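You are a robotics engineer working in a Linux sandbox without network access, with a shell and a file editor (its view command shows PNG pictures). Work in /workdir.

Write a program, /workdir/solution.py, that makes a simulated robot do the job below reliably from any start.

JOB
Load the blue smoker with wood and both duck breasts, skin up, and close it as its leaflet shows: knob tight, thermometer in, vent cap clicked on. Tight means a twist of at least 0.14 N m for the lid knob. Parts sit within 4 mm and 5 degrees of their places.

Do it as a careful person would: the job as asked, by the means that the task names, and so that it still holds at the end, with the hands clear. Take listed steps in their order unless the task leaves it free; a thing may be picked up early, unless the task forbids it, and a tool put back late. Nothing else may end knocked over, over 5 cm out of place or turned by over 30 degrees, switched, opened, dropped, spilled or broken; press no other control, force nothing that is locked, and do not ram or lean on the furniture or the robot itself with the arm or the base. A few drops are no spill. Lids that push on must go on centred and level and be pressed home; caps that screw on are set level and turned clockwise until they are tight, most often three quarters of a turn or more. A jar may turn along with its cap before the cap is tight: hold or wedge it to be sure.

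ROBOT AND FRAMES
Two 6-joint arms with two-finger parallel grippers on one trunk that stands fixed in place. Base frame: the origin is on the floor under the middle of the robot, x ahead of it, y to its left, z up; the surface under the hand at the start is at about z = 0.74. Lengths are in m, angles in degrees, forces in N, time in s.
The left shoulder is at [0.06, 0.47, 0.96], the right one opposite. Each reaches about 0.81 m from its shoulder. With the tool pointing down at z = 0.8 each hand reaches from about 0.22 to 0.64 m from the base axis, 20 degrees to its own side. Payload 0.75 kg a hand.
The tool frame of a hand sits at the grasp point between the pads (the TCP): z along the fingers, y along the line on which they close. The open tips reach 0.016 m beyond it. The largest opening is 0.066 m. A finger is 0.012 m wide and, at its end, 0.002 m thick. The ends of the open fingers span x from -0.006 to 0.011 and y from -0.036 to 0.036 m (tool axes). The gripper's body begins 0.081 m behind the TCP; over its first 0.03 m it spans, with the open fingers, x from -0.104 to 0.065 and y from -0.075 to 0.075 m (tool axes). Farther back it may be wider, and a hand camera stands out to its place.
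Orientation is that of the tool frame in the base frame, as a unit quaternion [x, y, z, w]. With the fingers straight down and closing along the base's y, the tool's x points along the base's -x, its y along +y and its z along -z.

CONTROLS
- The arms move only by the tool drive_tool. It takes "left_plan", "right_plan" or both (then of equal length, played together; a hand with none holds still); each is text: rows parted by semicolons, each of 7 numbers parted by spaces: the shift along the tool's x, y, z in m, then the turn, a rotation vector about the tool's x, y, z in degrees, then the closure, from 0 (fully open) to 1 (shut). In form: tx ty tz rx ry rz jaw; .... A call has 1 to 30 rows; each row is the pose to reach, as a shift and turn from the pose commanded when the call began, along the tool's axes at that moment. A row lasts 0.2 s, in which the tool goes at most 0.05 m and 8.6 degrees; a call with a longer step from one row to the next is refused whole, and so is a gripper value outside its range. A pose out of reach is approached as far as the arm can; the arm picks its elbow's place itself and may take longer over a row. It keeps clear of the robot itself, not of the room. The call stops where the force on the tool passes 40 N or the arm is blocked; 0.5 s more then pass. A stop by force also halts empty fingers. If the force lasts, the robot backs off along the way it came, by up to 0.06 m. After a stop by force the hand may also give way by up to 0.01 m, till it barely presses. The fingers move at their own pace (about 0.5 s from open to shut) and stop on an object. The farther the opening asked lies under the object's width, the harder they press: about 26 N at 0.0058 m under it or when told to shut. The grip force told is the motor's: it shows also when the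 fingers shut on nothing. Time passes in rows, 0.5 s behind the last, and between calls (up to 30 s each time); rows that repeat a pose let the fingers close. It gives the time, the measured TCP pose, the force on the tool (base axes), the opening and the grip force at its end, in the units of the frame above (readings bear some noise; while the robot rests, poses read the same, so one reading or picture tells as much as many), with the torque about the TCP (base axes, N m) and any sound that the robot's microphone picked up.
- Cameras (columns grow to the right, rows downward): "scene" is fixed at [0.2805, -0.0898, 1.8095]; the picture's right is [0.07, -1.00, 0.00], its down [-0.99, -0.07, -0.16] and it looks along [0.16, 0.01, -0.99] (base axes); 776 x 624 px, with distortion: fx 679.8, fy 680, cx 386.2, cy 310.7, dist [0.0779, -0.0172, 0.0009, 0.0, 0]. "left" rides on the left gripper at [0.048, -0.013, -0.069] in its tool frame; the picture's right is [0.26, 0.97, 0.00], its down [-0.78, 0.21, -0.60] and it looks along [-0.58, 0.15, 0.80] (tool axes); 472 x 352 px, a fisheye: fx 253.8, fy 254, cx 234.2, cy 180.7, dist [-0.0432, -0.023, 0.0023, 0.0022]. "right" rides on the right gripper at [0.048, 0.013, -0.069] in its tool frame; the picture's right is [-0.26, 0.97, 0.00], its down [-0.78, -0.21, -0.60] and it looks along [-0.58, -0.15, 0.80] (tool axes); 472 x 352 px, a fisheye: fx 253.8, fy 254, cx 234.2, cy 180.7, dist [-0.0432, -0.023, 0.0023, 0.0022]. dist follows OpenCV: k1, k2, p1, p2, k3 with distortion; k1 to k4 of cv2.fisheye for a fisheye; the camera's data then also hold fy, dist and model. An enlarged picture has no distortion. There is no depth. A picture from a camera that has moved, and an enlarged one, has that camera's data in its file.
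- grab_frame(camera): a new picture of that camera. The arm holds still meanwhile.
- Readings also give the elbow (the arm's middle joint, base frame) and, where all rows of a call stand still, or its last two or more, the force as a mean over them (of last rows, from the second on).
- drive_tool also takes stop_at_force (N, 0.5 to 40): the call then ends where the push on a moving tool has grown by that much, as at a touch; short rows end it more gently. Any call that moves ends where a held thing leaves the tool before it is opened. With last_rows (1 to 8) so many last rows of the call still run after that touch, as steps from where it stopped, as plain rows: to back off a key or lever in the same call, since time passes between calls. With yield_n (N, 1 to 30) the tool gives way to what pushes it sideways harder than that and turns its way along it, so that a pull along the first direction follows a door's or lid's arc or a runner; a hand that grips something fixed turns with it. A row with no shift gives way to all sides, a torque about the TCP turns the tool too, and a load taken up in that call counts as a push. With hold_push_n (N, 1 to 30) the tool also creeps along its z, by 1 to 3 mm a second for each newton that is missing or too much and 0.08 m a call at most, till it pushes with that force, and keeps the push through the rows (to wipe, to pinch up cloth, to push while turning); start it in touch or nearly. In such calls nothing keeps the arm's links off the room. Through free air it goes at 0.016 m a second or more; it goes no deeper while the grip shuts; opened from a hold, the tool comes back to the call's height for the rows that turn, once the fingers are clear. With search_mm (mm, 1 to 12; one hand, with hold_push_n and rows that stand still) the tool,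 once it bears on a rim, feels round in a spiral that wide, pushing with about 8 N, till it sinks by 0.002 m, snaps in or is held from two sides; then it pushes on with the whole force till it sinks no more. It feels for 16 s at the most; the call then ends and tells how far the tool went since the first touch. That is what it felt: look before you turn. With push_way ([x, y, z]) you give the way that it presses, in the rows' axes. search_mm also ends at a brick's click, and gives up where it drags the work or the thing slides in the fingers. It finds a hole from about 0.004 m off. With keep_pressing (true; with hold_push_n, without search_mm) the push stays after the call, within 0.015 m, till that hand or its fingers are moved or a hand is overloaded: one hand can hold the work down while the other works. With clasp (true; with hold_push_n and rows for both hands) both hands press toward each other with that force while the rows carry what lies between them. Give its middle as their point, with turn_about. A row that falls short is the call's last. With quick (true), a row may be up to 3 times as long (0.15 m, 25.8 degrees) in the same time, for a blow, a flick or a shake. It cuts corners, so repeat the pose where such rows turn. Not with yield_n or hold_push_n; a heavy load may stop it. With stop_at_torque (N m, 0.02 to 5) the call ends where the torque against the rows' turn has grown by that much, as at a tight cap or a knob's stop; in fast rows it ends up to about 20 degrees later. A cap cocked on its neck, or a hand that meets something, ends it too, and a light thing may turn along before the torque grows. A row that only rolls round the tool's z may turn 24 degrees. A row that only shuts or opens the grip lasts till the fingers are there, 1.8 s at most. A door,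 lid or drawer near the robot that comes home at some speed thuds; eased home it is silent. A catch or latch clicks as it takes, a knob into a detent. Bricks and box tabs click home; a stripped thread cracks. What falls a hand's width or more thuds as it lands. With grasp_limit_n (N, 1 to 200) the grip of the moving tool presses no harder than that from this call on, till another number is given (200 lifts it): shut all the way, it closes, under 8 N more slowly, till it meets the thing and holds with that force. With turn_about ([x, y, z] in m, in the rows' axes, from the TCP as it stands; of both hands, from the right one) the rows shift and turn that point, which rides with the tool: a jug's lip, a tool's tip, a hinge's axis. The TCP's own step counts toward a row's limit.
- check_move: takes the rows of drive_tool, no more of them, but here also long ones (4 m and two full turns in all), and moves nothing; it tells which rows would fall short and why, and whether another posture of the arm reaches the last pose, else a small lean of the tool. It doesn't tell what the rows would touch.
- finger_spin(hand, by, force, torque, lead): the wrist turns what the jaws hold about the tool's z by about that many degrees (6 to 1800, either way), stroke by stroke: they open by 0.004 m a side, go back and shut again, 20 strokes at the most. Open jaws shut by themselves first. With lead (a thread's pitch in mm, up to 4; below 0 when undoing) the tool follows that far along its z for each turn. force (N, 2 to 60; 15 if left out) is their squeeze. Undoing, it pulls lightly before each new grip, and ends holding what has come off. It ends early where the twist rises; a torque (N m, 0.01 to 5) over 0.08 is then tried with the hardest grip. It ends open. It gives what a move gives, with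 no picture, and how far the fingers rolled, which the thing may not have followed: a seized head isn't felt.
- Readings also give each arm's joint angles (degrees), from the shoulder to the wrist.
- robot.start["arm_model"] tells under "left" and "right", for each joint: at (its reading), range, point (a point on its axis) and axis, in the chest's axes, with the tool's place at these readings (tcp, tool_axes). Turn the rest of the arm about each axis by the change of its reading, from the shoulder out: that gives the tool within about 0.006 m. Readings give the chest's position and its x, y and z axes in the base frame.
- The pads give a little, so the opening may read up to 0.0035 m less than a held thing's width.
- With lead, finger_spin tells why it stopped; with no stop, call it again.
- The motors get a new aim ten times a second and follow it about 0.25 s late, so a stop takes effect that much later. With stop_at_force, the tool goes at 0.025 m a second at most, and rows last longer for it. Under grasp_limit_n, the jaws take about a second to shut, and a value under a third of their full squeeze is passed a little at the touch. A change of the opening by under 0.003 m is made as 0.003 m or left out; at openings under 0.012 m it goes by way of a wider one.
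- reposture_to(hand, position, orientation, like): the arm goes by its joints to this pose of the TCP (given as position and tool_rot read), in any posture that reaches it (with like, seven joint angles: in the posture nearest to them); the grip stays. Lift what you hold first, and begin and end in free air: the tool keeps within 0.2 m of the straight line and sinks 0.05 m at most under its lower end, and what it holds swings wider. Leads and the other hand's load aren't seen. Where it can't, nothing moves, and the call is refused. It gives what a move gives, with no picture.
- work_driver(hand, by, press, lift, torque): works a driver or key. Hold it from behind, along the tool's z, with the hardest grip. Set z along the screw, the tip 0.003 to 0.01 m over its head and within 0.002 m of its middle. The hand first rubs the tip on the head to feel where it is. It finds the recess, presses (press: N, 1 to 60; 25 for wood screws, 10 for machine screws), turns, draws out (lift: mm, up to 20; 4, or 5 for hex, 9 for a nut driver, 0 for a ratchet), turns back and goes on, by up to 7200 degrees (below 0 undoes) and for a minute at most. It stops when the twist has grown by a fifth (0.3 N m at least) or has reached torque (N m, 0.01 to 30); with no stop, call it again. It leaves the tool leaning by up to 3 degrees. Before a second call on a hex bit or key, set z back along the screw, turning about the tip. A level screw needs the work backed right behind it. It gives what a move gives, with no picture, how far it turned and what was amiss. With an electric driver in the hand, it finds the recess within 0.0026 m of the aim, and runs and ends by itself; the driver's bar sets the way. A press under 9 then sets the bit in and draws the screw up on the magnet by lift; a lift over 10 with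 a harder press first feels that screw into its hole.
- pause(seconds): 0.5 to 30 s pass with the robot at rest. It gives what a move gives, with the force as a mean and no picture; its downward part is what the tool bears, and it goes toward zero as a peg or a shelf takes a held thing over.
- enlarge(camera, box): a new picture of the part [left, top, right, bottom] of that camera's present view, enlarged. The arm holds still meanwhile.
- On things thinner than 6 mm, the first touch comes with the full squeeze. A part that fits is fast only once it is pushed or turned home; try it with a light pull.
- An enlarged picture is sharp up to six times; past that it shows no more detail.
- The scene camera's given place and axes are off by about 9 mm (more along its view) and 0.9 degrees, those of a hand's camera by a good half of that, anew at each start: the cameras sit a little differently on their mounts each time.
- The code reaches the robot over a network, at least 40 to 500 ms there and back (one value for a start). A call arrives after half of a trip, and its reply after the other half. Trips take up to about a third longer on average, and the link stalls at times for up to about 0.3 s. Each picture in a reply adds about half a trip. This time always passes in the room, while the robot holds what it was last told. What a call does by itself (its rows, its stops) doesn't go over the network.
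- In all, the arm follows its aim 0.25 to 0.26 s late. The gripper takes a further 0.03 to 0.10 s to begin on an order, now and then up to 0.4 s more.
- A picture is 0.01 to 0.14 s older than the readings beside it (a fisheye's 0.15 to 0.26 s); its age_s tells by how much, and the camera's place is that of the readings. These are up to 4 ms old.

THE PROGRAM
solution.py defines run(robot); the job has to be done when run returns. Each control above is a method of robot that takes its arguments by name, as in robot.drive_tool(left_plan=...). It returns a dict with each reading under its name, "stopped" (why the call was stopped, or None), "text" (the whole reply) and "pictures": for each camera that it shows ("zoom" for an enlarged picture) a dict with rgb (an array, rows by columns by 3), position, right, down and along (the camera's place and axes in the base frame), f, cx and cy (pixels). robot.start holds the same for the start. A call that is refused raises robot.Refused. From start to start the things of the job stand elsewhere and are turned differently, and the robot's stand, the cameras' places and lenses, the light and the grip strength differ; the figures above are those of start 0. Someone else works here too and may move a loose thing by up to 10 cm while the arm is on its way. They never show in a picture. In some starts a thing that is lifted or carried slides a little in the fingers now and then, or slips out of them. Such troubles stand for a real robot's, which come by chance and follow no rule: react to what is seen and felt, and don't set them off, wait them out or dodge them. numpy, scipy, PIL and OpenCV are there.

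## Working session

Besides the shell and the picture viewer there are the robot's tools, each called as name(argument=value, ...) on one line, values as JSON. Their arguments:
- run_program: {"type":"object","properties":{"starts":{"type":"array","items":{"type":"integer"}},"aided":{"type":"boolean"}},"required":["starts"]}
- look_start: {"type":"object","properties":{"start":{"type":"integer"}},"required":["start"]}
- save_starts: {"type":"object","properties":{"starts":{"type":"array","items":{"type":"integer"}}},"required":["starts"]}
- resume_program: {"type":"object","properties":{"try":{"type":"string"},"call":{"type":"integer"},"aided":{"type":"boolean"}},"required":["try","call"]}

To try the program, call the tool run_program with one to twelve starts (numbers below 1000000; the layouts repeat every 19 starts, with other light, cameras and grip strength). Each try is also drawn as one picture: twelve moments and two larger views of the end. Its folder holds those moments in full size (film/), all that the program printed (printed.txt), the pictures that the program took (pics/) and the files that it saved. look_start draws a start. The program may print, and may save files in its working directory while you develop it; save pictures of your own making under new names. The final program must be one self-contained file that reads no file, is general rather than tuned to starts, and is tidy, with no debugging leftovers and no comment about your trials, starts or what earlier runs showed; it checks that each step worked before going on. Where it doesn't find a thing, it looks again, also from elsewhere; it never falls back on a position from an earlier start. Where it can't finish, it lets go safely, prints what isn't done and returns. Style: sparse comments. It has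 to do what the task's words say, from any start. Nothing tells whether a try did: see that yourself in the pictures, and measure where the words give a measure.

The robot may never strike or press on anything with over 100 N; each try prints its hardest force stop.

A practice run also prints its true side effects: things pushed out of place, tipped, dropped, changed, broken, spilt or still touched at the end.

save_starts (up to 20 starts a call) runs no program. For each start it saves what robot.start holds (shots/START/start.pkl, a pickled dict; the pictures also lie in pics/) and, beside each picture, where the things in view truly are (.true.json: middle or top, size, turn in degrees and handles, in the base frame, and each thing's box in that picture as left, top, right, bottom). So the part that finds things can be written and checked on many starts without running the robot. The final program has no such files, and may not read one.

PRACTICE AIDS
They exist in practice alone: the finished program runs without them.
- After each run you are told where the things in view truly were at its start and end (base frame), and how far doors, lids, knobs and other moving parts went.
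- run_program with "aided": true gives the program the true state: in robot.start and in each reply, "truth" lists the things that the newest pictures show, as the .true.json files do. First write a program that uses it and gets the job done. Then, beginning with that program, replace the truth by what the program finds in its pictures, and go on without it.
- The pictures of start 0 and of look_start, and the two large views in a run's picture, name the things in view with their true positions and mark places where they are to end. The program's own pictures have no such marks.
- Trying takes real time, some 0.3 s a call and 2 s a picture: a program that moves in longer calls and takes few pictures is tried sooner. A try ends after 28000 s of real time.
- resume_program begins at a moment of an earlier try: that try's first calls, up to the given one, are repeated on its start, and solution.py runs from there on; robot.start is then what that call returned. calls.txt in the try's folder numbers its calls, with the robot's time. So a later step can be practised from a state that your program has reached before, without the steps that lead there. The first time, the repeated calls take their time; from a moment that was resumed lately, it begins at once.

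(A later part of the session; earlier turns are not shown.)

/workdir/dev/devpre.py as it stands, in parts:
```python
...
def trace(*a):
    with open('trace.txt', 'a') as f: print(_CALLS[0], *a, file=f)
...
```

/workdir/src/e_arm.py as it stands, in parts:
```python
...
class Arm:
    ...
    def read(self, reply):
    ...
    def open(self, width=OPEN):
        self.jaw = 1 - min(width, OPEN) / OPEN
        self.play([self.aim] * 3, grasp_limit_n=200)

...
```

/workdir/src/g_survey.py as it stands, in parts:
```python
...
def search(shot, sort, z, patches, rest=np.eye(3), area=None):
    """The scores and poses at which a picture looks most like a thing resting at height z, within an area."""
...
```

```bash
cd /workdir; sed -n 2116,2196p runs/067_start276/trace.txt | grep -v -E "play|  miss" | cut -c1-200; sed -n 2924,2995p runs/067_start276/trace.txt | grep -v -E "play|  miss" | cut -c1-220
```

```text
686   fit stand ok 0.76 44 [-1.3  0.4  0.2  0.  -0.3  0.1] sd [1.3 1.1 1.2 0.5 0.5 0.4]
686   fit thermometer ok 0.69 63 [ 0.1 -0.1  0.1  0.1  0.2  0. ] sd [0.6 0.6 1.3 0.8 0.7 2.1]
686   fit cap ok 0.71 36 [ 0.3 -0.  -0.2 -0.  -0.  -0.3] sd [0.7 1.  1.3 1.  1.  4.2]
686   fit cap ok 0.66 34 [ 0.2 -0.3  1.2  0.   0.2  0.4] sd [4.5 4.6 2.4 1.1 1.1 5.8]
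686   AUDIT cap vs world err [-6.2  1.   0.1] yaw 0.2 tilt est 0.0 true 0 
686   grasp miss [-0.  -0.2 -2.3  0.3  0.6 -0.2]
689 look left #213 at [257.1 134.2 819.1] q [-60.1  22.3 108.7  -0.1  48.   30.5]
689   fit cap ok 0.92 23 [ 0.1 -0.4  0.9  0.1  0.2  0. ] sd [1.1 1.4 1.7 2.2 1.7 1.7]
689   fit board ok 0.95 52 [ 0.3 -0.2  0.2 -0.  -0.  -0. ] sd [0.8 0.8 1.  0.3 0.3 0.2]
689   fit stand ok 0.81 61 [ 0.   0.1  0.1 -0.1  0.   0.1] sd [0.5 0.6 0.9 0.4 0.4 0.3]
689   fit thermometer ok 0.73 66 [ 0.3  0.  -0.4 -0.1  0.4 -0. ] sd [0.6 0.6 1.3 0.7 0.7 2. ]
692 look left #214 at [223.6  19.2 880.3] q [-70.4  30.8  80.2  -0.5  67.8  21.1]
692   fit cap BAD 0.44 11 [ 0.1 -0.3 -0.7 -0.2  0.   0. ] sd [0.6 0.9 1.5 2.2 1.7 1.7]
692   fit cap ok 0.65 17 [-0.  -0.7 -2.  -0.9  0.1 -0. ] sd [0.8 2.2 2.5 3.7 1.8 1.8]
692   fit cap ok 0.96 26 [ 0.7 -1.8 -3.2 -2.   0.2  0. ] sd [1.4 5.1 5.2 7.8 2.3 2.3]
692   fit knob ok 0.57 33 [-0.1 -0.4 -0.6  0.1  0.  -0. ] sd [1.4 1.3 1.5 0.7 0.7 1.9]
692   fit lid ok 0.8 91 [-0.1 -0.3  0.3 -0.  -0.   0. ] sd [0.8 0.7 0.8 0.3 0.3 0.3]
692   AUDIT cap vs lid err [ 2.3 -3.1 -2.7] yaw -1.8 tilt est 1.5 true 1 true rel [ -1.8 -71.   66.5] yaw -178.0
694 look left #215 at [221.9  20.2 884.9] q [-70.9  31.1  78.9   0.4  70.1  20.1]
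694   fit cap ok 0.96 25 [ 0.  -0.1 -0.3 -0.1  0.1 -0. ] sd [0.6 1.1 2.1 6.1 2.2 2.3]
694   fit knob BAD 0.55 31 [ 0.1 -0.3 -0.3  0.1 -0.  -0. ] sd [0.9 0.7 1.2 0.6 0.6 1.8]
694   fit lid ok 0.82 96 [-0.2 -0.3  0.3 -0.  -0.  -0. ] sd [0.5 0.5 0.6 0.3 0.2 0.2]
694   AUDIT cap vs lid err [ 1.6 -3.  -3.5] yaw -1.8 tilt est 0.2 true 2 true rel [ -2.7 -72.1  71.5] yaw -178.0
698 look left #216 at [222.2  20.2 874.4] q [-70.8  31.7  79.8   0.2  68.4  20.5]
698   fit cap ok 0.82 23 [-0.2  0.4  0.7  0.6 -0.2  0. ] sd [0.5 0.9 1.8 5.4 2.2 2.3]
698   fit knob ok 0.59 34 [ 0.2 -0.2 -0.1  0.1  0.1 -0. ] sd [0.9 0.7 1.1 0.6 0.6 1.8]
698   fit lid ok 0.84 89 [ 0.1 -0.1  0.1 -0.  -0.  -0.1] sd [0.5 0.5 0.5 0.3 0.2 0.2]
698   AUDIT cap vs lid err [ 1.5 -2.9 -3.6] yaw -1.9 tilt est 0.2 true 2 true rel [ -2.7 -72.1  61.5] yaw -178.0
700   stirred to 4.0 miss [ 1.2  0.7 -3.1 -0.3 -0.2  0. ]
701   lowered to 0.8 rest 0.8 [-1.5 -0.2 -0.  -0.7 -0.2  0.2]
702   lowered to -2.5 rest -0.0 [-1.1 -0.3 -2.5 -0.8 -0.3  0.1]
702 REST cap -0.01770288772877393
706 look left #217 at [223.9  21.1 905.5] q [-70.5  30.1  76.3   0.1  74.2  21.3]
706   fit lid ok 0.82 102 [-0.3  0.4  0.5  0.  -0.  -0.1] sd [0.8 0.8 0.8 0.3 0.2 0.2]
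706   fit knob BAD 0.5 31 [ 0.2 -0.1 -0.6  0.  -0.   0. ] sd [0.9 0.6 1.3 0.6 0.6 1.8]
706   fit cap ok 0.74 37 [ 1.   0.4 -0.3 -0.1  0.  -0. ] sd [2.  2.1 1.9 0.9 0.9 2.2]
706   AUDIT cap vs lid err [ 1.  -1.3 -3.8] yaw -9.1 tilt est 0.2 true 14 true rel [ -1.8 -69.   45.5] yaw -171.0
707 jump left [  20.  200. 1030.] q [-99.  -15.6 112.3  -0.1  81.   -8.4] miss [ 0.1  0.5 -0.3 -0.   0.1  0.1] 
708 SURVEY #218
708   fit lid BAD 0.46 77 [0.1 0.4 0.2 0.  0.  0.1] sd [0.5 0.5 1.5 0.1 0.2 0.2]
709 zoom #219
709   fit lid ok 0.77 132 [-0.1  0.2 -0.1  0.   0.  -0.1] sd [0.5 0.5 1.5 0.1 0.2 0.2]
709   fit stand BAD 0.8 87 [-0.1  0.1 -0.   0.   0.  -0. ] sd [0.4 1.1 3.9 0.3 0.3 0.3]
709   fit board BAD 0.98 140 [-0.1  0.   0.3  0.   0.  -0. ] sd [0.3 0.5 1.2 0.1 0.1 0.1]
709   fit thermometer BAD 0.95 86 [ 0.1 -0.6  2.9 -0.4 -0.  -0. ] sd [0.7 2.5 8.6 0.7 0.7 2. ]
710 zoom #220
710   fit lid ok 0.77 134 [-0.   0.1 -0.   0.   0.  -0.1] sd [1.5 1.6 1.5 0.1 0.2 0.7]
710   fit cap ok 0.58 29 [-1.3  1.6  3.5 -0.1 -0.   0. ] sd [ 2.3  2.7 11.8  0.9  0.9  2.6]
710   fit cap ok 0.58 29 [-1.4  1.8  2.8 -0.1  0.   0. ] sd [ 4.6  4.9 11.8  0.9  0.9  4.8]
710 INSPECT cap 0.58 [ -2.8 -69.7  41.5] 2.8 0.0
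710   AUDIT cap vs lid err [-0.5  0.9 -3.7] yaw -9.0 tilt est 0.2 true 14 true rel [ -1.8 -69.   45.5] yaw -171.0
710 STATE [('cap', 'lid', -70.1, 41.5)]
710 GRASP cap left (0, 0, 8) [223.4  23.8 836.8]
711 jump left [223.4  21.1 947.8] q [-70.4  26.   74.7  -0.3  77.   21.2] miss [ 0.  -0.3  0.2 -0.2 -0.   0.4] 
952 !!! the cap is nowhere to be seen 
953 SURVEY #299
953 FIND cap area [(0.74, array([208.,  56.]), 0), (0.73, array([208.,  56.]), 180), (0.71, array([207.5,  62.4]), 90), (0.33, array([183.5,  52.5]), 90), (0.28, array([193.6,  73.5]), 90), (0.16, array([284.5, 116. ]), 
954 zoom #300
954   fit cap ok 0.99 50 [-2.9 -0.8  5.1 -0.  -0.   0.2] sd [ 3.8  4.2 11.8  0.8  0.8 12.4]
954    as 0 [207.8  56.3 835.1] None True 0.99 -> [204.4  56.5 835.1] 0
955 zoom #301
955   fit cap ok 0.89 67 [-2.5 -1.5  6.2  0.7  0.2  0.1] sd [ 3.8  4.2 11.6  2.2  2.2 12.4]
955    as 180 [207.8  56.3 852.1] None True 0.99 -> [204.6  56.  852.2] 179
956 zoom #302
956   fit cap BAD 0.38 24 [-1.3 -0.3  1.4 -0.4  0.1 -1.1] sd [ 3.8  4.3 11.7  2.2  2.2 12.4]
956    as 90 [207.3  62.7 847.1] None True 0.0 -> [207.3  62.7 847.1] 90
956   fit cap ok 0.43 26 [ 0.2 -0.4  1.2 -0.3 -0.2 -0.4] sd [ 3.8  4.2 11.7  2.2  2.2 12.4]
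956    as 90 [200.9  61.3 847.1] None True 0.43 -> [201.   61.1 847.1] 90
956   fit cap BAD 0.35 22 [-0.3 -0.1 -1.1 -0.   0.   3.6] sd [ 3.9  4.2 11.7  2.2  2.2 12.4]
956    as 90 [197.4  55.8 847.1] None True 0.0 -> [197.4  55.8 847.1] 90
956   fit cap BAD 0.31 24 [-0.7  1.2 -1.9 -0.2  0.2 -4.3] sd [ 3.9  4.2 11.7  2.2  2.2 12.4]
956    as 90 [198.8  49.4 847.1] None True 0.0 -> [198.8  49.4 847.1] 90
956   fit cap BAD 0.25 20 [-1.  -0.9  3.3 -0.4  0.1  0.7] sd [ 3.8  4.1 11.7  2.2  2.2 12.4]
956    as 90 [204.3  46.  847.1] None True 0.0 -> [204.3  46.  847.1] 90
956   fit cap BAD 0.38 30 [-0.2  0.4 -0.2 -0.2 -0.2  1.3] sd [ 3.8  4.2 11.7  2.2  2.2 12.4]
956    as 90 [210.7  47.4 847.1] None True 0.0 -> [210.7  47.4 847.1] 90
956   fit cap BAD 0.24 18 [ 0.6  0.1  2.6  0.1  0.3 -3.5] sd [ 3.8  4.2 11.7  2.2  2.2 12.4]
956    as 90 [214.2  52.8 847.1] None True 0.0 -> [214.2  52.8 847.1] 90
956   fit cap BAD 0.34 24 [-0.8  1.3 -0.9 -0.1  0.1  6.3] sd [ 3.8  4.2 11.7  2.2  2.2 12.4]
956    as 90 [212.8  59.2 847.1] None True 0.0 -> [212.8  59.2 847.1] 90
957 zoom #303
957    as 90 [171.2  70.8 752. ] None False -0.04 -> [171.2  70.8 752. ] 90
957    as 90 [177.   67.8 752. ] None False -0.04 -> [177.   67.8 752. ] 90
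957    as 90 [183.2  69.8 752. ] None False -0.04 -> [183.2  69.8 752. ] 90
957    as 90 [186.2  75.6 752. ] None False -0.04 -> [186.2  75.6 752. ] 90
957    as 90 [184.2  81.8 752. ] None False -0.04 -> [184.2  81.8 752. ] 90
957    as 90 [178.5  84.8 752. ] None False -0.04 -> [178.5  84.8 752. ] 90
957    as 90 [172.3  82.8 752. ] None False -0.04 -> [172.3  82.8 752. ] 90
957    as 90 [169.3  77.  752. ] None False -0.04 -> [169.3  77.  752. ] 90
958 zoom #304
958   fit cap BAD 0.22 20 [-0.3  1.9 -0.7  0.   0.4  5.9] sd [ 3.9  4.3 11.7  2.2  2.2 12.4]
958    as 90 [193.4  73.8 847.2] None True 0.0 -> [193.4  73.8 847.2] 90
958   fit cap BAD 0.14 13 [ -1.8   0.1  -1.   -0.   -0.  -24.9] sd [ 3.9  4.3 11.7  2.2  2.2 12.4]
958    as 90 [194.8  67.5 847.2] None True 0.0 -> [194.8  67.5 847.2] 90
958   fit cap BAD 0.26 17 [ 1.1  1.5 -0.1  0.1 -0.  -4.8] sd [ 3.9  4.3 11.7  2.2  2.2 12.4]
958    as 90 [200.3  64.  847.2] None True 0.0 -> [200.3  64.  847.2] 90
958   fit cap BAD 0.21 14 [-2.6 -0.   0.2  0.3  0.2 -2.2] sd [ 3.8  4.3 11.7  2.2  2.2 12.4]
958    as 90 [206.7  65.4 847.2] None True 0.0 -> [206.7  65.4 847.2] 90
958   fit cap BAD 0.2 17 [ 2.8  3.2  1.  -0.  -0.2  3.4] sd [ 3.8  4.3 11.7  2.2  2.2 12.4]
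958    as 90 [210.2  70.9 847.2] None True 0.0 -> [210.2  70.9 847.2] 90
958   fit cap BAD 0.12 8 [ -1.9   0.4   0.5   0.   -0.1 -10.6] sd [ 3.8  4.4 11.7  2.2  2.2 12.4]
958    as 90 [208.8  77.2 847.2] None True 0.0 -> [208.8  77.2 847.2] 90
958   fit cap BAD 0.26 16 [  0.5 -13.8   3.1  -0.    0.   -2.6] sd [ 3.8  4.4 11.7  2.2  2.2 12.4]
958    as 90 [203.3  80.7 847.2] None True 0.0 -> [203.3  80.7 847.2] 90
958   fit cap BAD 0.15 8 [-0.4  1.7 -0.3 -0.1 -0.  -3.2] sd [ 3.9  4.4 11.7  2.2  2.2 12.4]
958    as 90 [196.9  79.3 847.2] None True 0.0 -> [196.9  79.3 847.2] 90
959 zoom #305
959    as 180 [177.8  78.4 757. ] None False 0.06 -> [177.8  78.4 757. ] 180
960 zoom #306
960    as 0 [177.8  74.  740. ] None False -0.04 -> [177.8  74.  740. ] 0
960   AUDIT cap vs world err [-6.6  1.5  0.6] yaw 55.2 tilt est 0.0 true 180 
960 MERIT cap 0.81 0.33
960   fit lid BAD 0.47 104 [0.1 0.1 0.4 0.  0.  0. ] sd [0.4 0.4 1.5 0.1 0.1 0.2]
961 zoom #307
961   fit lid ok 0.79 165 [ 0.   0.  -0.2  0.1  0.   0. ] sd [0.4 0.4 1.5 0.1 0.1 0.2]
961   fit stand BAD 0.82 89 [-0.   0.   0.1  0.   0.   0. ] sd [0.4 1.1 3.9 0.3 0.3 0.3]
961   fit cap BAD 0.86 43 [-0.1  0.3 -0.8 -0.1  0.   0.2] sd [ 1.3  2.2 11.8  0.8  0.8  7. ]
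961   fit board BAD 0.98 140 [-0.1  0.   0.2  0.   0.  -0. ] sd [0.3 0.5 1.2 0.1 0.1 0.1]
961   fit thermometer BAD 0.94 85 [ 0.1 -0.6  2.9 -0.4 -0.  -0. ] sd [0.7 2.5 8.6 0.7 0.7 2. ]
962 zoom #308
962   fit lid ok 0.78 165 [ 0.   0.  -0.2  0.1  0.   0. ] sd [1.5 1.5 1.5 0.1 0.1 0.7]
962 STATE [('cap', 'lid', -70.1, 41.5)]
962 GRASP cap left (0, 0, 8) [204.4  56.5 835.1]
963 jump left [207.1  56.5 946.1] q [-70.8  18.2  87.3  -0.3  72.  -70.4] miss [ 0.  -0.2  0.1 -0.2 -0.   0.4] 
965 look left #309 at [207.8  55.7 946.9] q [-70.7  18.1  87.3  -0.5  71.7 -70.3]
```

```bash
cd /workdir; cat src/g_survey.py
```

```text
# ---------------------------------------------------------------- finding the things

# Mean and spread of a colour, as tones less those of the table, and what any other colour counts.
COLOURS = {
    "wood": ((0, 0, 0), (0.4, 0.12, 0.045), 0.05),
    "blue": ((-0.17, 0.65, 0.05), (0.4, 0.25, 0.12), 0.02),
    "steel": ((0.2, 0.25, 0.01), (0.3, 0.1, 0.06), 0.05),
    "black": ((-0.25, 0.25, 0), (0.25, 0.12, 0.06), 0.05),
    "rubber": ((-0.95, 0.28, 0), (0.3, 0.15, 0.08), 0.05),
    "red": ((0, -0.35, -0.35), (0.3, 0.22, 0.15), 0.05),
    "skin": ((0.22, 0.08, 0.045), (0.25, 0.11, 0.075), 0.15),
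    "cherry": ((0.17, 0, 0.01), (0.11, 0.1, 0.05), 0.35),
    "pale": ((0.18, 0.05, 0.04), (0.4, 0.3, 0.055), 0.05),
    "flesh": ((-0.1, -0.15, -0.28), (0.3, 0.18, 0.12), 0.05),
}


def patch(x, y, z, a, b):
    return np.array([[x + i * a, y + k * b, z] for i in (-1, 0, 1) for k in (-1, 0, 1)])


AROUND = "wood", np.array([34 * rz(a)[:, 0] for a in range(0, 360, 30)])
PATCHES = {
    "pan": [("blue", patch(0, 0, 60, 52, 87))],
    "lid": [("blue", patch(0, 0, 40, 55, 45)), ("rubber", patch(0, GROMMET, 46, 2, 2))],
    "guard": [("steel", patch(0, 0, 27, 42, 78))], "grid": [("wood", patch(0, 0, 2, 45, 78))],
    "block": [("pale", patch(0, 0, 13, 6, 5)), ("cherry", patch(0, 0, 17, 8, 7)), AROUND],
    "duck": [("skin", patch(0, 0, 24, 30, 8))],
    "knob": [("black", patch(0, 0, 22, 7, 7)), AROUND], "cap": [("red", patch(0, 0, 10, 4, 4))],
    "thermometer": [("steel", patch(0, 0, 48, 7, 7))], "stand": [("wood", patch(6, 0, 40, 1, 16))],
    "board": [("steel", np.vstack([patch(0, 0, 8, 6, 24), patch(0, 0, 8, 134, 27)]))],
}
FLESH_UP = [("flesh", patch(0, 0, 2, 30, 8))]
ROUND = "knob", "cap", "thermometer"
SYMMETRY = {"lid": 360, "stand": 360} | dict.fromkeys(ROUND, 1)
TIPPED = {"block": [ry(90), rx(90)], "cap": [ry(90), ry(180)], "knob": [ry(66), ry(97), ry(180)],
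          "thermometer": [ry(68), ry(90), ry(180)], "duck": [ry(180)]}
PROPPED = [ry(a) for a in (0, -17, 17, -33, 33)] + [rx(-17), rx(17)]
UNDERSIDES = {"guard": 22.5, "grid": 0, "lid": 37}
ON_STAND = {"thermometer": flat(-18, 0, 0, 6), "cap": flat(22, 0, 0, 40)}
SURE, LIKELY = 0.33, 0.2  # merits of a place found for a thing
ORIGIN, CELLS, PITCH = np.array([50, -720]), (400, 680), 2


class TopView:
    """A picture redrawn from above on a level plane."""

    def __init__(self, shot, z):
        self.eye, self.z = shot.T[:3, 3], z
        x, y = np.indices(CELLS) * PITCH + ORIGIN[:, None, None]
        pixels = shot.project(np.dstack([x, y, np.full(CELLS, z)]))
        self.free = sample(shot.free, pixels, cv2.INTER_NEAREST) > 0
        self.tones = sample(shot.tones, pixels)
        table = self.free & (abs(x - 375) < 145) & (abs(y + 100) < 330) & (self.tones[..., 1] < -0.12)
        self.tones -= np.median(self.tones[table], 0) if table.any() else 0

    def likeness(self, colour):
        mean, spread, least = COLOURS[colour]
        tones = self.tones - mean
        if colour == "cherry":
            tones[..., 0] -= cv2.resize(median_filter(self.tones[::4, ::4, 0], 9), CELLS[::-1])
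        return (least + (1 - least) * np.exp(-0.5 * ((tones / spread) ** 2).sum(2)) * self.free).astype("f4")

    def edge_maps(self):
        """The strength of edges for eight directions of their normal."""
        gx, gy = np.gradient(self.tones, axis=(0, 1))
        sizes = [norm(gx * np.cos(a) + gy * np.sin(a), axis=2) for a in np.arange(8) * np.pi / 8]
        sizes = [np.maximum(0, sizes[k] - 0.7 * sizes[(k + 4) % 8]) for k in range(8)]
        return [np.where(self.free, cv2.GaussianBlur(cv2.dilate(size / (size + 0.03), np.ones((2, 2))), (0, 0), 0.8),
                         0.2).astype("f4") for size in sizes]

    def cells(self, points):
        points = self.eye + (points - self.eye) * (self.z - self.eye[2]) / (points[:, 2:] - self.eye[2])
        return (points[:, :2] - ORIGIN) / PITCH


def search(shot, sort, z, patches, rest=np.eye(3), area=None):
    """The scores and poses at which a picture looks most like a thing resting at height z, within an area."""
    kind, found = KINDS[sort], []
    patches = FLESH_UP if sort == "duck" and rest[2, 2] < 0 else patches
    view = TopView(shot, z + 0.6 * kind.size[2])
    edges, colours = view.edge_maps(), [view.likeness(colour) for colour, _ in patches]
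    half = int(np.clip((view.eye[2] - z) / 16, 20, 60))
    period = 360 if abs(rest[2, 2]) < 0.9 and sort in ROUND else SYMMETRY.get(sort, 180)
    yaws = np.arange(0, period, np.clip(800 // kind.size[:2].max(), 4, 10))
    tile = np.dstack(np.indices((2 * half, 2 * half))) * PITCH

    def mean_at(maps, cells, weights):
        total = np.zeros((2 * half, 2 * half), "f4")
        for image, (i, k), weight in zip(maps, np.rint(cells).astype(int) - half, weights):
            if min(i, k) >= 0:
                part = image[i:i + 2 * half, k:k + 2 * half]
                total[:part.shape[0], :part.shape[1]] += weight * part
        return total / (np.sum(weights) + 1e-9)

    for x, y in itertools.product(np.arange(190, 700, 2 * half * PITCH), np.arange(-560, 500, 2 * half * PITCH)):
        places = tile + [x, y]
        for yaw in yaws:
            T = kind.lying(rz(yaw) @ rest, *places[half, half], z)
            score = (places[..., 0] < 720) * (area(places, yaw) if area else 1.0)
            for image, (_, points) in zip(colours, patches):
                score = score * mean_at([image] * len(points), view.cells(apply(T, points)), [1] * len(points))
            if score.max() < 0.15:
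                continue
            rows = visible_edges(kind, T, view.eye, [])
            points = apply(T, rows[:, :3])
            cells = view.cells(points)
            tangent = view.cells(points + rows[:, 3:6] @ T[:3, :3].T) - cells
            bins = (np.rint(np.arctan2(tangent[:, 1], tangent[:, 0]) * 8 / np.pi).astype(int) + 4) % 8
            score = np.sqrt(score) * mean_at([edges[k] for k in bins], cells, rows[:, 12])
            for _ in range(4):
                i, k = np.unravel_index(score.argmax(), score.shape)
                found.append((score[i, k], places[i, k], yaw))
                score[max(0, i - 8):i + 9, max(0, k - 8):k + 9] = 0
    best = []
    for score, place, yaw in sorted(found, key=lambda item: -item[0])[:600]:
        if score > 0.15 and all(norm(place - other) > 0.6 * kind.size[:2].min() for _, other, _ in best):
            best.append((score, place, yaw))
    return [(score, kind.lying(rz(yaw) @ rest, *place, z)) for score, place, yaw in best[:4]]


def lookout(x, y, z=980):
    return pose([x, y, z], ry(8) @ DOWN)


def footing(kind, inset, z=0):
    (a, b), reach = kind.size[:2] / 2 - inset, 1.1 if kind is KINDS["duck"] else 2  # a breast has no corners
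    return [(x, y, z) for x in np.arange(-a, a + 1.5, 3) for y in np.arange(-b, b + 1.5, 3)
            if np.hypot(x / a, y / b) < reach]


def leaning(kind, T, layout, inset):
    """The pose in which a flat thing let down at T comes to rest on the bodies under it, but for its very rim."""
    points = apply(T, footing(kind, inset))
    cloud = np.c_[points[:, :2] - T[:2, 3], heights(points, layout)]
    planes = Solid(np.r_[cloud, np.zeros((1, 3))]).planes
    plane = max(planes[planes[:, 2] > 0.01], key=lambda plane: plane[3] / plane[2])
    tilt = unit(np.cross(EZ, plane[:3])) * np.degrees(np.arccos(plane[2]))
    return pose([*T[:2, 3], -plane[3] / plane[2]], turn(tilt) @ T[:3, :3])


class Survey(World):
    """Keeps track of what stands where on the table."""

    def __init__(self, robot):
        super().__init__(robot)
        self.left_end, self.room, self.tones = -np.inf, None, None
        self.beyond, self.explored = np.full(CELLS, 20.0), False  # the room where the scene camera does not see
        for name, T in ON_STAND.items():
            self.things[name].attach(self.things["stand"], T, [1, 1, 0.3, 0.5, 0.5, 2])

    def rise(self, arm, z=905):
        for _ in range(4):
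            with suppress(Stopped):
                if arm.place()[2, 3] < z - 8:
                    arm.go(arm.over(arm.place(), z), 20)

    def park_arms(self):
        for arm in self.arms:
            if not arm.parked:
                self.rise(arm)
                arm.jump(pose([20, arm.side * 200, 1030], rz(-arm.side * 90) @ DOWN))
                arm.parked = True

    def look_from(self, arm, view):
        arm.jump(view)
        arm.open()
        self.look(arm)

    def suppose(self, thing, T, camera, blocks, firm):
        """Puts a thing where a camera seems to show it, as unsure as that camera's pose."""
        relative = inv(camera()) @ T

        def seen():
            eye, there = camera()[:3, 3], camera() @ relative
            position = eye + (there[:3, 3] - eye) * (T[2, 3] - eye[2]) / (there[2, 3] - eye[2])
            return pose(position, rz(yaw_of(there @ inv(T))) @ T[:3, :3])

        shift, spin = 3 + thing.kind.size.max() / 40, 2 + 250 / thing.kind.size.max()
        rise, tilt = (4, 7) if not firm else (0.7, 2) if is_tipped(T) else (0.3, 0.1)
        thing.parent, thing.found = None, True
        self.belief.derive(thing.name, seen, blocks, [shift, shift, rise, tilt, tilt, spin])

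    def trail(self, thing, z, reach):
        """Where a lost thing can be: where it was, or within reach where the table has changed since it was seen."""
        tones, then = thing.sighting
        still = norm(cv2.GaussianBlur(self.tones - tones, (0, 0), 1.5), axis=2) < 0.06
        still = cv2.erode(still.astype("u1"), np.ones((int(thing.kind.size[:2].min() * 0.64) | 1,) * 2))

        def area(places, _):
            pixels = self.overview.project(np.dstack([places, np.full(places.shape[:2], z + thing.kind.size[2] / 2)]))
            way = norm(places - thing.last[:2, 3], axis=2)
            changed = sample(still, pixels, cv2.INTER_NEAREST) == 0
            return (way < 15) | (norm(places - then[:2, 3], axis=2) < 15) | ((way < reach) & changed)

        return area

    def searches(self, thing):
        """Where and how to search for a thing, in order: the height, colours, ways of resting and area."""
        sort, last, board = thing.sort, thing.last, self.things["board"]
        riders = [other for other in self.things.values() if other.parent is thing and other.found]
        plain, upright = PATCHES[sort][:sort not in ("pan", "grid")], [np.eye(3)]
        full = PATCHES[sort] + [(colour, apply(self.belief[other.name], points))
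                                for other in riders for colour, points in PATCHES[other.sort]]

        def on_board(places, yaw):
            local = (places - board.place()[:2, 3]) @ board.place()[:2, :2]
            return (abs(local) < [100, 12]).all(2) & (abs(wrap(yaw - yaw_of(board.place()), 180)) < 12)

        if sort == "duck" and board.known() and last is None:
            yield TABLE + board.kind.size[2], full, upright, on_board
        if last is not None:
            z = thing.kind.lowest(last)
            yield z, plain, upright + TIPPED.get(sort, []), self.trail(thing, z, 140)
        z = TABLE + (thing.slot[3] if thing.slot else 0)
        area = None if last is None else self.trail(thing, z, np.inf)
        yield z, plain if riders and sort != "stand" else full, upright, area
        if last is not None and sort in TIPPED:
            yield z, plain, TIPPED[sort], area

    def candidates(self, thing, shot, z, patches, rests, area):
        """The likely poses of a thing with their scores, the likeliest first."""
        free, usual = shot.free.copy(), -90 if thing.last is None else yaw_of(thing.last)
        for other in self.known():
            if other.sort == thing.sort or not (area or (other.sort, thing.sort) == ("board", "duck")):
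                for solid in other.kind.solids:
                    shot.hide(other.place(), solid, 0)
        for wall in PAN_WALLS * (thing.sort == "grid" and self.things["pan"].found):  # its rim looks like the frame
            shot.hide(self.things["pan"].place(), wall, 7)
        places = [place for rest in rests for place in search(shot, thing.sort, z, patches, rest, area)]
        places.sort(key=lambda place: -place[0])
        shot.free = free
        trace("FIND", thing.name, area and area.__name__, [(round(float(s), 2), T[:2, 3], round(tilt_of(T))) for s, T in places[:6]])  # DEV
        sided = thing.sort in SYMMETRY and not thing.slot and (thing.sort != "stand" or thing.last is None)
        return [(score, T if sided or is_tipped(T) else flat(*T[:2, 3], wrap(yaw_of(T) - usual, 180) + usual, T[2, 3]))
                for score, T in places[:9]]

    def restings(self, thing, T, eye):
        """The poses that a thing appearing at T may have, each with its bearer, if seated, and whether it lies flat."""
        kind, layout = thing.kind, self.layout(thing)
        sight = apply(T, kind.middle) - eye

        def at(z):
            return pose(T[:3, 3] + sight * (z - kind.lowest(T)) / sight[2], T[:3, :3])

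        if thing.slot:
            return [(T, None, True)]
        seats = [(self.things[name], flat(0, y, 0, z)) for sort, name, y, z in SLOTS if sort == thing.sort]
        seats += [(self.things["stand"], seat) for sort, seat in ON_STAND.items() if sort == thing.sort]
        seats = [(bearer, bearer.place() @ seat) for bearer, seat in seats if bearer.known() and not is_tipped(T)]
        seated = [(at(U[2, 3]), bearer, True) for bearer, U in seats if norm((at(U[2, 3]) - U)[:2, 3]) < 10]
        z = kind.lowest(T)
        for _ in range(2):
            z = heights(apply(at(z), [kind.middle]), layout)[0]
        firm, alone = (np.ptp(heights(apply(at(z), kind.middle + scale * (kind.wire - kind.middle)), layout)) < 2
                       for scale in (0.8, 1.15))
        if thing.last is None:
            return [(at(z) if firm else T, None, True)]
        poses = [at(z)] * (thing.sort != "thermometer" or is_tipped(T))  # it cannot stand on its stem
        if thing.sort in ("knob", "cap") and 45 < tilt_of(T) < 150:  # the search hardly tells which way it points
            poses = [kind.lying(rz(a) @ T[:3, :3], *apply(at(z), kind.middle)[:2], z) for a in range(0, 360, 45)]
        if not firm and not is_tipped(T) and thing.sort not in ROUND:
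            leans = [leaning(kind, at(z / 2 + TABLE / 2 + 5), layout[1:], inset) for inset in (1.5, 8)]
            poses += [U for U in [at(TABLE)] + leans if not is_tipped(U)]
        props = [at(TABLE + height) @ pose(kind.middle - R @ kind.middle, R) for height in (12, 30, 48, 66)
                 for R in PROPPED if thing.sort in WIDE and not alone]
        return (seated + [(U, None, firm) for U in poses]
                + [(U, None, False) for U in props if kind.lowest(U) > TABLE - 10])

    def clashes(self, thing, bearer):
        """Whether a thing would stand inside another one that it cannot have knocked away."""
        core = apply(thing.place(), thing.kind.middle + 0.6 * (thing.kind.wire - thing.kind.middle))
        least = 120 * (thing.sort in WIDE and thing.last is not None)
        return any(other.kind.gap_to(apply(inv(other.place()), core), 1) < -5 for other in self.known()
                   if not (other.slot or other.rides(thing) or other is bearer or other.kind.size.max() < least))

    def buoy(self, thing, eye):
        """Draws a propped part toward the eye, which hardly tells its distance, until it sinks into nothing."""
        T = thing.place()
        points, sight = apply(T, footing(thing.kind, 4, UNDERSIDES[thing.sort])), eye - T[:3, 3]
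        depth = (heights(points, self.layout(thing)) - points[:, 2]).max(initial=TABLE - thing.kind.lowest(T))
        trace("  buoy", round(depth, 1))  # DEV
        if 0 < depth < 14:
            self.belief.value[thing.name] = pose(sight * depth / sight[2]) @ T

    def bed(self, thing, eye):
        """Lays a breast on what is under it, since its outline hardly tells its height and tilt."""
        kind, T = thing.kind, thing.place()
        sight = apply(T, kind.middle) - eye
        for _ in range(2):
            middle = eye + sight * (apply(T, kind.middle) - eye)[2] / sight[2]
            T = leaning(kind, flat(*middle[:2], yaw_of(T)), self.layout(thing)[1:], 7)
        T[:2, 3] += (middle - apply(T, kind.middle))[:2]
        trace("  bed", T[:3, 3], round(tilt_of(T), 1))  # DEV
        if tilt_of(T) < 22:
            thing.attach(None, T, [3, 3, 0.7, 2, 1, 3])

    def match(self, thing, T, firm, shot, camera, blocks):
        """Fits a thing from a supposed pose; a wide one that may lean is fitted anew from where that led."""
        before = self.belief.save()
        for _ in range(1 if firm or thing.sort not in WIDE else 2):
            self.belief.restore(before)
            self.suppose(thing, T, camera, blocks, firm)
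            share, T = self.locate(shot, camera, blocks, thing, 0.4, doubts=(0,)), thing.place()
            if not share:
                break
        return share

    def find_in(self, thing, shot, camera, blocks, bar):
        """Searches a picture for a thing and checks the likely places, on enlarged pictures if it is the scene's.

        Returns the merit of the best place, which is taken if that passes the bar.
        """
        before, parent, best = self.belief.save(), thing.parent, None
        most, sure, plenty = 0, False, 0.26 if thing.sort in WIDE and thing.last is not None else 0.12
        for how in list(self.searches(thing)):
            shot.T = camera()
            for score, T in [] if sure else self.candidates(thing, shot, *how):
                if sure and norm((T - best[1])[:2, 3]) > 45:
                    continue
                close = shot if shot.fisheye else self.zoom(apply(T, thing.kind.wire), 30)
                for U, bearer, firm in self.restings(thing, T, camera()[:3, 3]) if close else []:
                    share = self.match(thing, U, firm, close, camera, blocks)
                    share *= min(1, 2 * self.in_view(close, thing)) * (not self.clashes(thing, bearer))
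                    stayed = thing.last is not None and norm(between(thing.last, thing.place())[:3]) < 6
                    unmarked = tilt_of(U) > 150 and thing.sort in ROUND
                    share += 0.1 * unmarked + 0.08 * stayed + 0.06 * bool(bearer) - 0.04 * (not firm)
                    trace("   as", round(tilt_of(U)), U[:3, 3], bearer and bearer.name, firm, round(share, 2), "->", thing.place()[:3, 3], round(tilt_of(thing.place())))  # DEV
                    share -= thing.kind.least
                    if share > -0.1 and share + score / 2 > most:
                        most, best = share + score / 2, (self.belief.save(), U, bearer, firm)
                        sure = share > plenty and most > SURE
                    self.belief.restore(before)
                    thing.parent, thing.found = parent, False
                keep(close)  # DEV
        if most > bar:
            saved, U, bearer, firm = best
            self.belief.restore(saved)
            thing.parent, thing.found, thing.sought, thing.misses = None, True, False, 0
            thing.sighting = self.tones, thing.place()
            if bearer:
                thing.rest(bearer, (inv(bearer.place()) @ U)[2, 3], 1.5, 1.5)
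            elif thing.sort in WIDE and (thing.is_propped() or not firm):
                self.buoy(thing, camera()[:3, 3])
            elif thing.sort == "duck" and not (firm or is_tipped(U)):
                self.bed(thing, camera()[:3, 3])
            audit(self, thing, None)  # DEV
        trace("MERIT", thing.name, round(most, 2), bar)  # DEV
        return most

    def look_for(self, thing, view=None, bar=SURE):
        """Searches for a thing from a view, which is an arm and its pose, or else with the scene camera."""
        if view is None:
            return self.find_in(thing, self.overview, self.scene_camera, ["scene"], bar)
        arm, T = view
        self.look_from(arm, T)
        merit = self.find_in(thing, self.shot, arm.camera, arm.blocks + [arm.mount], bar)
        self.park_arms()
        return merit

    def scan(self, thing):
        """Searches from many views, the nearest first; if none leaves no doubt, it takes the best."""
        last = (400, 0) if thing.last is None else thing.last[:2, 3]
        views = [(self.arms[y <= 0], lookout(x, y)) for x in (200, 320, 470) for y in (-400, -200, 0, 200, 380)]
        views = sorted([(arm, T) for arm, T in views if arm.joints_for(T) is not None],
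                       key=lambda view: norm(view[1][:2, 3] + [60, 0] - last)) + [None]
        merits = []
        while not thing.found and len(merits) < len(views):
            merits.append(self.look_for(thing, views[len(merits)]))
        if not thing.found and max(merits) > LIKELY:
            self.look_for(thing, views[np.argmax(merits)], LIKELY)
        return thing.found

    def survey(self):
        """Checks the things on the table against a new scene picture and finds those that have gone."""
        self.park_arms()
        shot = self.overview = self.grab("scene")
        shot.T = self.scene_camera()
        self.hide_arms(shot)
        self.tones = np.where(shot.free[..., None], shot.tones, np.nan)
        trace("SURVEY #%d" % mark(shot)); self.focus = None  # DEV
        for thing in self.things.values():
            if not thing.found and thing.last is not None and self.look_for(thing) <= SURE:
                if thing.sort in WIDE and not thing.sought:  # it may hide others
                    self.scan(thing)
        enough = 0.95 if any(map(Thing.is_propped, self.known())) else 0.5
        standing = [thing for thing in self.things.values() if not thing.parent and thing.sort != "duck"]
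        riding = [thing for thing in self.things.values()
                  if not (thing in standing or thing.slot or thing.sort == "pan")]
        for things in (standing, riding):
            for thing in things:
                if thing.found and thing.misses < 3 and self.in_view(shot, thing) > enough:
                    if (self.fit_thing(shot, self.scene_camera, ["scene"], thing, 2) > 0.55
                            or self.look_from_above(thing)[thing]):
                        thing.sighting = self.tones, thing.place()
                    else:
                        thing.lose()
                elif thing.found and thing.misses:
                    thing.lose()
            for thing in [thing for thing in things if not thing.found and self.look_for(thing) <= SURE]:
                if not thing.sought and not self.scan(thing):
                    thing.sought = thing.last is not None and thing.sort not in ("pan", "lid")  # it may be covered
                    if not thing.sought:
                        raise Trouble(f"the {thing.sort} is nowhere to be seen")
        shot.T = self.scene_camera()
        keep(shot)  # DEV
        self.room = self.map_table(shot)

    def explore(self):
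        """Maps with a hand's camera the far right of the table, which the scene camera may not show."""
        arm = self.arms[1]
        self.explored = True
        for y in (-520, -400):
            self.look_from(arm, lookout(250, y, 1000))
            self.beyond = self.map_table(self.shot)

    def map_table(self, shot):
        """How far each point of the table is from things that are no part of the job."""
        view = TopView(shot, TABLE)
        for thing in self.known():
            shot.hide(thing.place(), Solid(thing.kind.wire), 12)
            self.left_end = max(self.left_end, apply(thing.place(), thing.kind.wire)[:, 1].max())
        x, y = np.indices(CELLS) * PITCH + ORIGIN[:, None, None]
        unknown = (cv2.erode(TopView(shot, TABLE).free.astype("u1"), np.ones((5, 5))) > 0) & (x > 240) & (x < 640)
        sharp = norm(np.dstack(np.gradient(view.tones, axis=(0, 1))), axis=2) > 0.04
        odd = (view.likeness("wood") < 0.15) & ((view.tones[..., 0] > 0.05) | (view.tones[..., 2] < -0.1))
        odd = (odd | sharp) & unknown & (y < self.left_end - 35)
        _, clusters = cv2.connectedComponents(cv2.dilate(odd.astype("u1"), np.ones((13, 13))))
        bare = np.ones(CELLS, "u1")
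        for k in np.nonzero(np.bincount(clusters[odd]) > 150)[0]:
            cv2.fillConvexPoly(bare, cv2.convexHull(np.argwhere(odd & (clusters == k))[:, ::-1].astype("i4")), 0)
        return np.where(view.free, cv2.distanceTransform(bare, cv2.DIST_L2, 3) * PITCH, self.beyond)

    def room_at(self, points):
        i, k = np.clip((points[:, :2] - ORIGIN) // PITCH, 0, np.subtract(CELLS, 1)).astype(int).T
        return self.room[i, k].min()

    def is_bare(self, points):
        return self.room_at(points) > 40 and points[:, 1].max() < self.left_end - 35
```

```bash
cd /workdir/dev; python3 sv.py 067_start276 1.4 shot213 shot214 shot216 shot217 shot220 shot300 shot309 shot311 2>&1 | tail -3; cat sv.py
```

```text
    n,*b=a.split(':'); s=load(sys.argv[1],int(n)); k=float(sys.argv[2])
                                          ~~~^^^
ValueError: invalid literal for int() with base 10: 'shot213'
# sv.py RUN k n1 n2 ... : overlay of the fits of shots
from lib import *
def load(run,n):
    d=pickle.load(open(glob.glob(f'/workdir/runs/{run}*/shot{n:03d}.pkl')[0],'rb')); s=Shot(d['lens']); s.T=d['T']; s.d=d; s.free0=s.free.copy(); s.free=np.unpackbits(d["free"])[:s.free.size].reshape(s.free.shape); return s
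if __name__=='__main__':
    ims=[]
    for a in sys.argv[3:]:
        n,*b=a.split(':'); s=load(sys.argv[1],int(n)); k=float(sys.argv[2])
        im=show(s,[(s,u,w) for u,w in s.d['dbg']],k)
        if b: l,t,r,bt=[int(int(v)*k) for v in b[0].split(',')]; im=im[t:bt,l:r]
        ims.append(label(im,n))
    pack(ims)
```

View /workdir/dev/v.png

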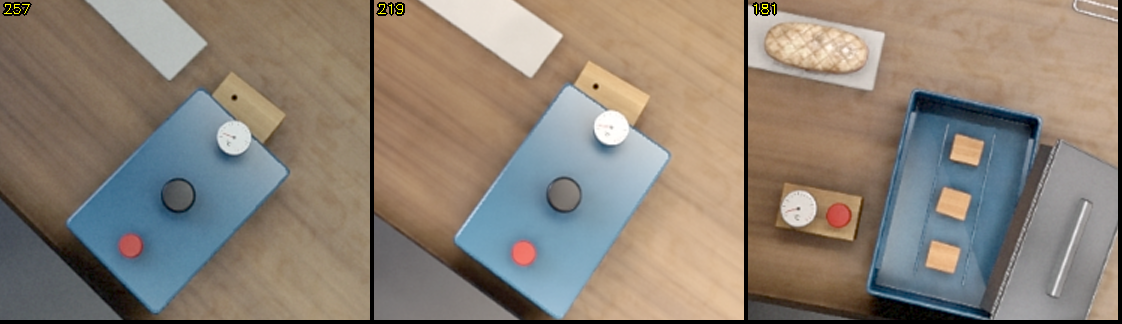

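```bash
cd /workdir/dev; python3 sv.py 067_start276 2.2 213:130,60,330,260 214:130,60,330,260 216:130,60,330,260 217:130,60,330,260 311:130,60,330,260 300:140,100,340,300 2>&1 | tail -3
```

```text
(no output)
```

View /workdir/dev/v.png

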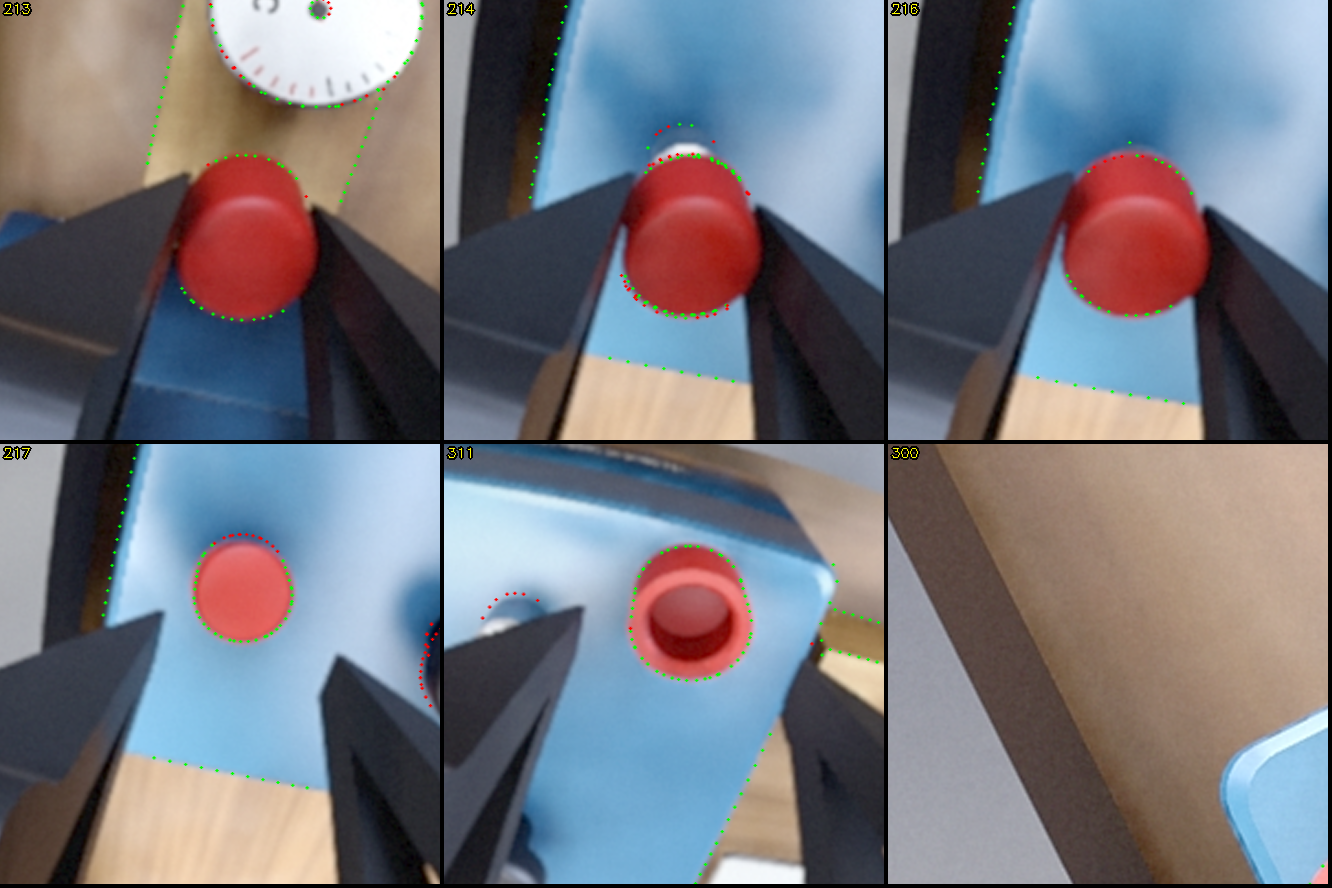

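```bash
cd /workdir; cat > dev/capinv.py <<'EOF'
import glob, re, sys, numpy as np
sort=sys.argv[1]
for d in sorted(glob.glob('/workdir/runs/0[4-9]*_start*')):
    try: L=open(d+'/trace.txt').read().split('\n')
    except: continue
    for i,l in enumerate(L):
        if 'MERIT '+sort in l and 'AUDIT '+sort in L[i-1]:
            j=i-1
            while j>0 and 'MERIT' not in L[j] and 'SURVEY' not in L[j]: j-=1
            best={}
            for k in range(j,i):
                m=re.search(r'   as (\d+) \[.*?\] (\S+) (\w+) (\S+) ->',L[k])
                if m:
                    t=int(m.group(1)); t=0 if t<30 else 180 if t>150 else 90
                    best[t]=max(best.get(t,-1),float(m.group(4)))
            m=re.search(r'tilt est (\S+) true (\d+)',L[i-1])
            if m and (len(best)>1 or int(m.group(2))>10): print(d[-12:], l.split()[0], 'est',m.group(1),'true',m.group(2), best, 'fish' if any('look ' in x for x in L[j-12:i]) else '')
EOF
python3 dev/capinv.py cap | cut -c1-150 | tail -50; echo; python3 dev/capinv.py knob | cut -c1-150 | tail -30
```

```text
044_start134 90 est 0.0 true 0 {0: 1.05, 90: 0.36, 180: 0.77} 
062_start200 772 est 0.0 true 0 {0: 1.1, 180: 0.76, 90: 0.0} 
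062_start201 72 est 90.4 true 90 {90: 0.77, 0: 0.0, 180: 0.1} 
062_start201 142 est 0.0 true 0 {0: 1.07, 90: 0.0, 180: 0.77} 
062_start204 761 est 0.0 true 0 {0: 1.14, 180: 0.77, 90: 0.0} fish
062_start206 750 est 0.0 true 0 {0: 0.83, 90: 0.5, 180: 0.68} 
062_start206 791 est 0.0 true 0 {0: 0.99, 180: 0.76, 90: 0.0} fish
062_start207 933 est 0.5 true 0 {90: 0.49, 0: 0.97, 180: 0.68} 
063_start220 431 est 0.1 true 0 {0: 1.14, 90: 0.44, 180: 0.77} 
064_start223 57 est 0.0 true 0 {0: 1.05, 180: 0.77, 90: 0.42} 
064_start224 64 est 0.0 true 0 {0: 1.14, 90: 0.46, 180: 0.77} 
064_start226 64 est 0.0 true 0 {0: 1.06, 90: 0.43, 180: 0.77} 
064_start227 60 est 0.0 true 0 {0: 1.13, 180: 0.76, 90: 0.0} 
064_start229 77 est 0.0 true 0 {0: 1.06, 90: 0.0, 180: 0.75} 
064_start229 664 est 0.0 true 0 {0: 1.04, 90: 0.49, 180: 0.75} 
064_start230 87 est 0.0 true 0 {0: 1.05, 90: 0.43, 180: 0.77} 
067_start264 606 est 0.0 true 0 {0: 1.14, 90: 0.53, 180: 0.75} 
067_start276 960 est 0.0 true 180 {0: 0.99, 180: 0.99, 90: 0.43} 
067_start276 1181 est 90.0 true 179 {0: 0.69, 90: 0.68, 180: 0.59} fish
067_start276 1217 est 90.2 true 90 {90: 0.79, 180: 0.52, 0: 0.0} fish
067_start276 1259 est 89.8 true 90 {90: 0.88, 180: 0.56, 0: 0.62} fish
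067_start276 1295 est 89.8 true 90 {90: 0.82, 180: 0.52, 0: 0.46} fish
067_start276 1335 est 89.9 true 90 {90: 0.71, 180: 0.52, 0: 0.46} fish

062_start202 1040 est 67.4 true 0 {90: 0.68, 0: -0.04} fish
062_start202 1076 est 67.4 true 0 {90: 0.58, 0: -0.04, 180: 0.06} fish
062_start202 1121 est 65.3 true 0 {90: 0.63, 180: 0.06, 0: -0.04} fish
062_start204 438 est 0.0 true 0 {0: 0.85, 90: 0.57, 180: 0.73} 
062_start205 507 est 179.6 true 68 {90: 0.6, 0: 0.66, 180: 0.77} fish
062_start205 595 est 179.5 true 68 {90: 0.62, 0: 0.64, 180: 0.85} fish
062_start205 652 est 179.6 true 68 {90: 0.65, 0: 0.65, 180: 0.79} fish
062_start205 708 est 180.0 true 68 {90: 0.67, 0: 0.64, 180: 0.88} fish
062_start205 785 est 179.6 true 68 {90: 0.59, 0: 0.66, 180: 0.81} fish
062_start205 855 est 179.6 true 68 {90: 0.63, 0: 0.62, 180: 0.87} fish
062_start205 930 est 179.6 true 68 {90: 0.64, 0: 0.66, 180: 0.77} fish
062_start205 984 est 179.5 true 68 {90: 0.62, 0: 0.66, 180: 0.8} fish
062_start205 1039 est 179.6 true 68 {90: 0.63, 0: 0.66, 180: 0.83} fish
062_start205 1100 est 179.5 true 68 {90: 0.64, 0: 0.65, 180: 0.8} fish
062_start205 1169 est 179.6 true 68 {90: 0.51, 0: 0.63, 180: 0.84} fish
062_start205 1197 est 179.8 true 68 {90: 0.55, 0: 0.56, 180: 0.78} fish
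062_start205 1223 est 179.7 true 68 {90: 0.52, 0: 0.56, 180: 0.76} fish
062_start205 1255 est 179.7 true 68 {90: 0.48, 0: 0.63, 180: 0.85} fish
062_start205 1281 est 179.9 true 68 {90: 0.58, 0: 0.59, 180: 0.83} fish
062_start205 1332 est 88.7 true 99 {90: 0.64, 0: 0.0, 180: 0.18} 
062_start206 456 est 0.0 true 0 {90: 0.67, 0: 0.85, 180: 0.78} 
062_start207 77 est 179.6 true 0 {0: 0.76, 90: 0.52, 180: 0.81} fish
062_start207 1186 est 62.2 true 65 {90: 0.59, 0: 0.0, 180: 0.1} fish
062_start210 976 est 90.3 true 65 {90: 0.62, 0: 0.0, 180: 0.1} fish
062_start210 1429 est 0.0 true 0 {0: 0.93, 90: 0.55, 180: 0.86} 
063_start220 426 est 0.0 true 0 {0: 0.95, 90: 0.47, 180: 0.84} fish
064_start224 483 est 65.5 true 65 {90: 0.76, 0: 0.0, 180: 0.1} fish
064_start225 725 est 179.5 true 0 {90: 0.46, 0: 0.76, 180: 0.78} 
064_start231 422 est 0.0 true 0 {0: 0.85, 90: 0.6, 180: 0.84} fish
067_start264 601 est 0.0 true 0 {0: 0.8, 90: 0.6, 180: 0.74} fish
```

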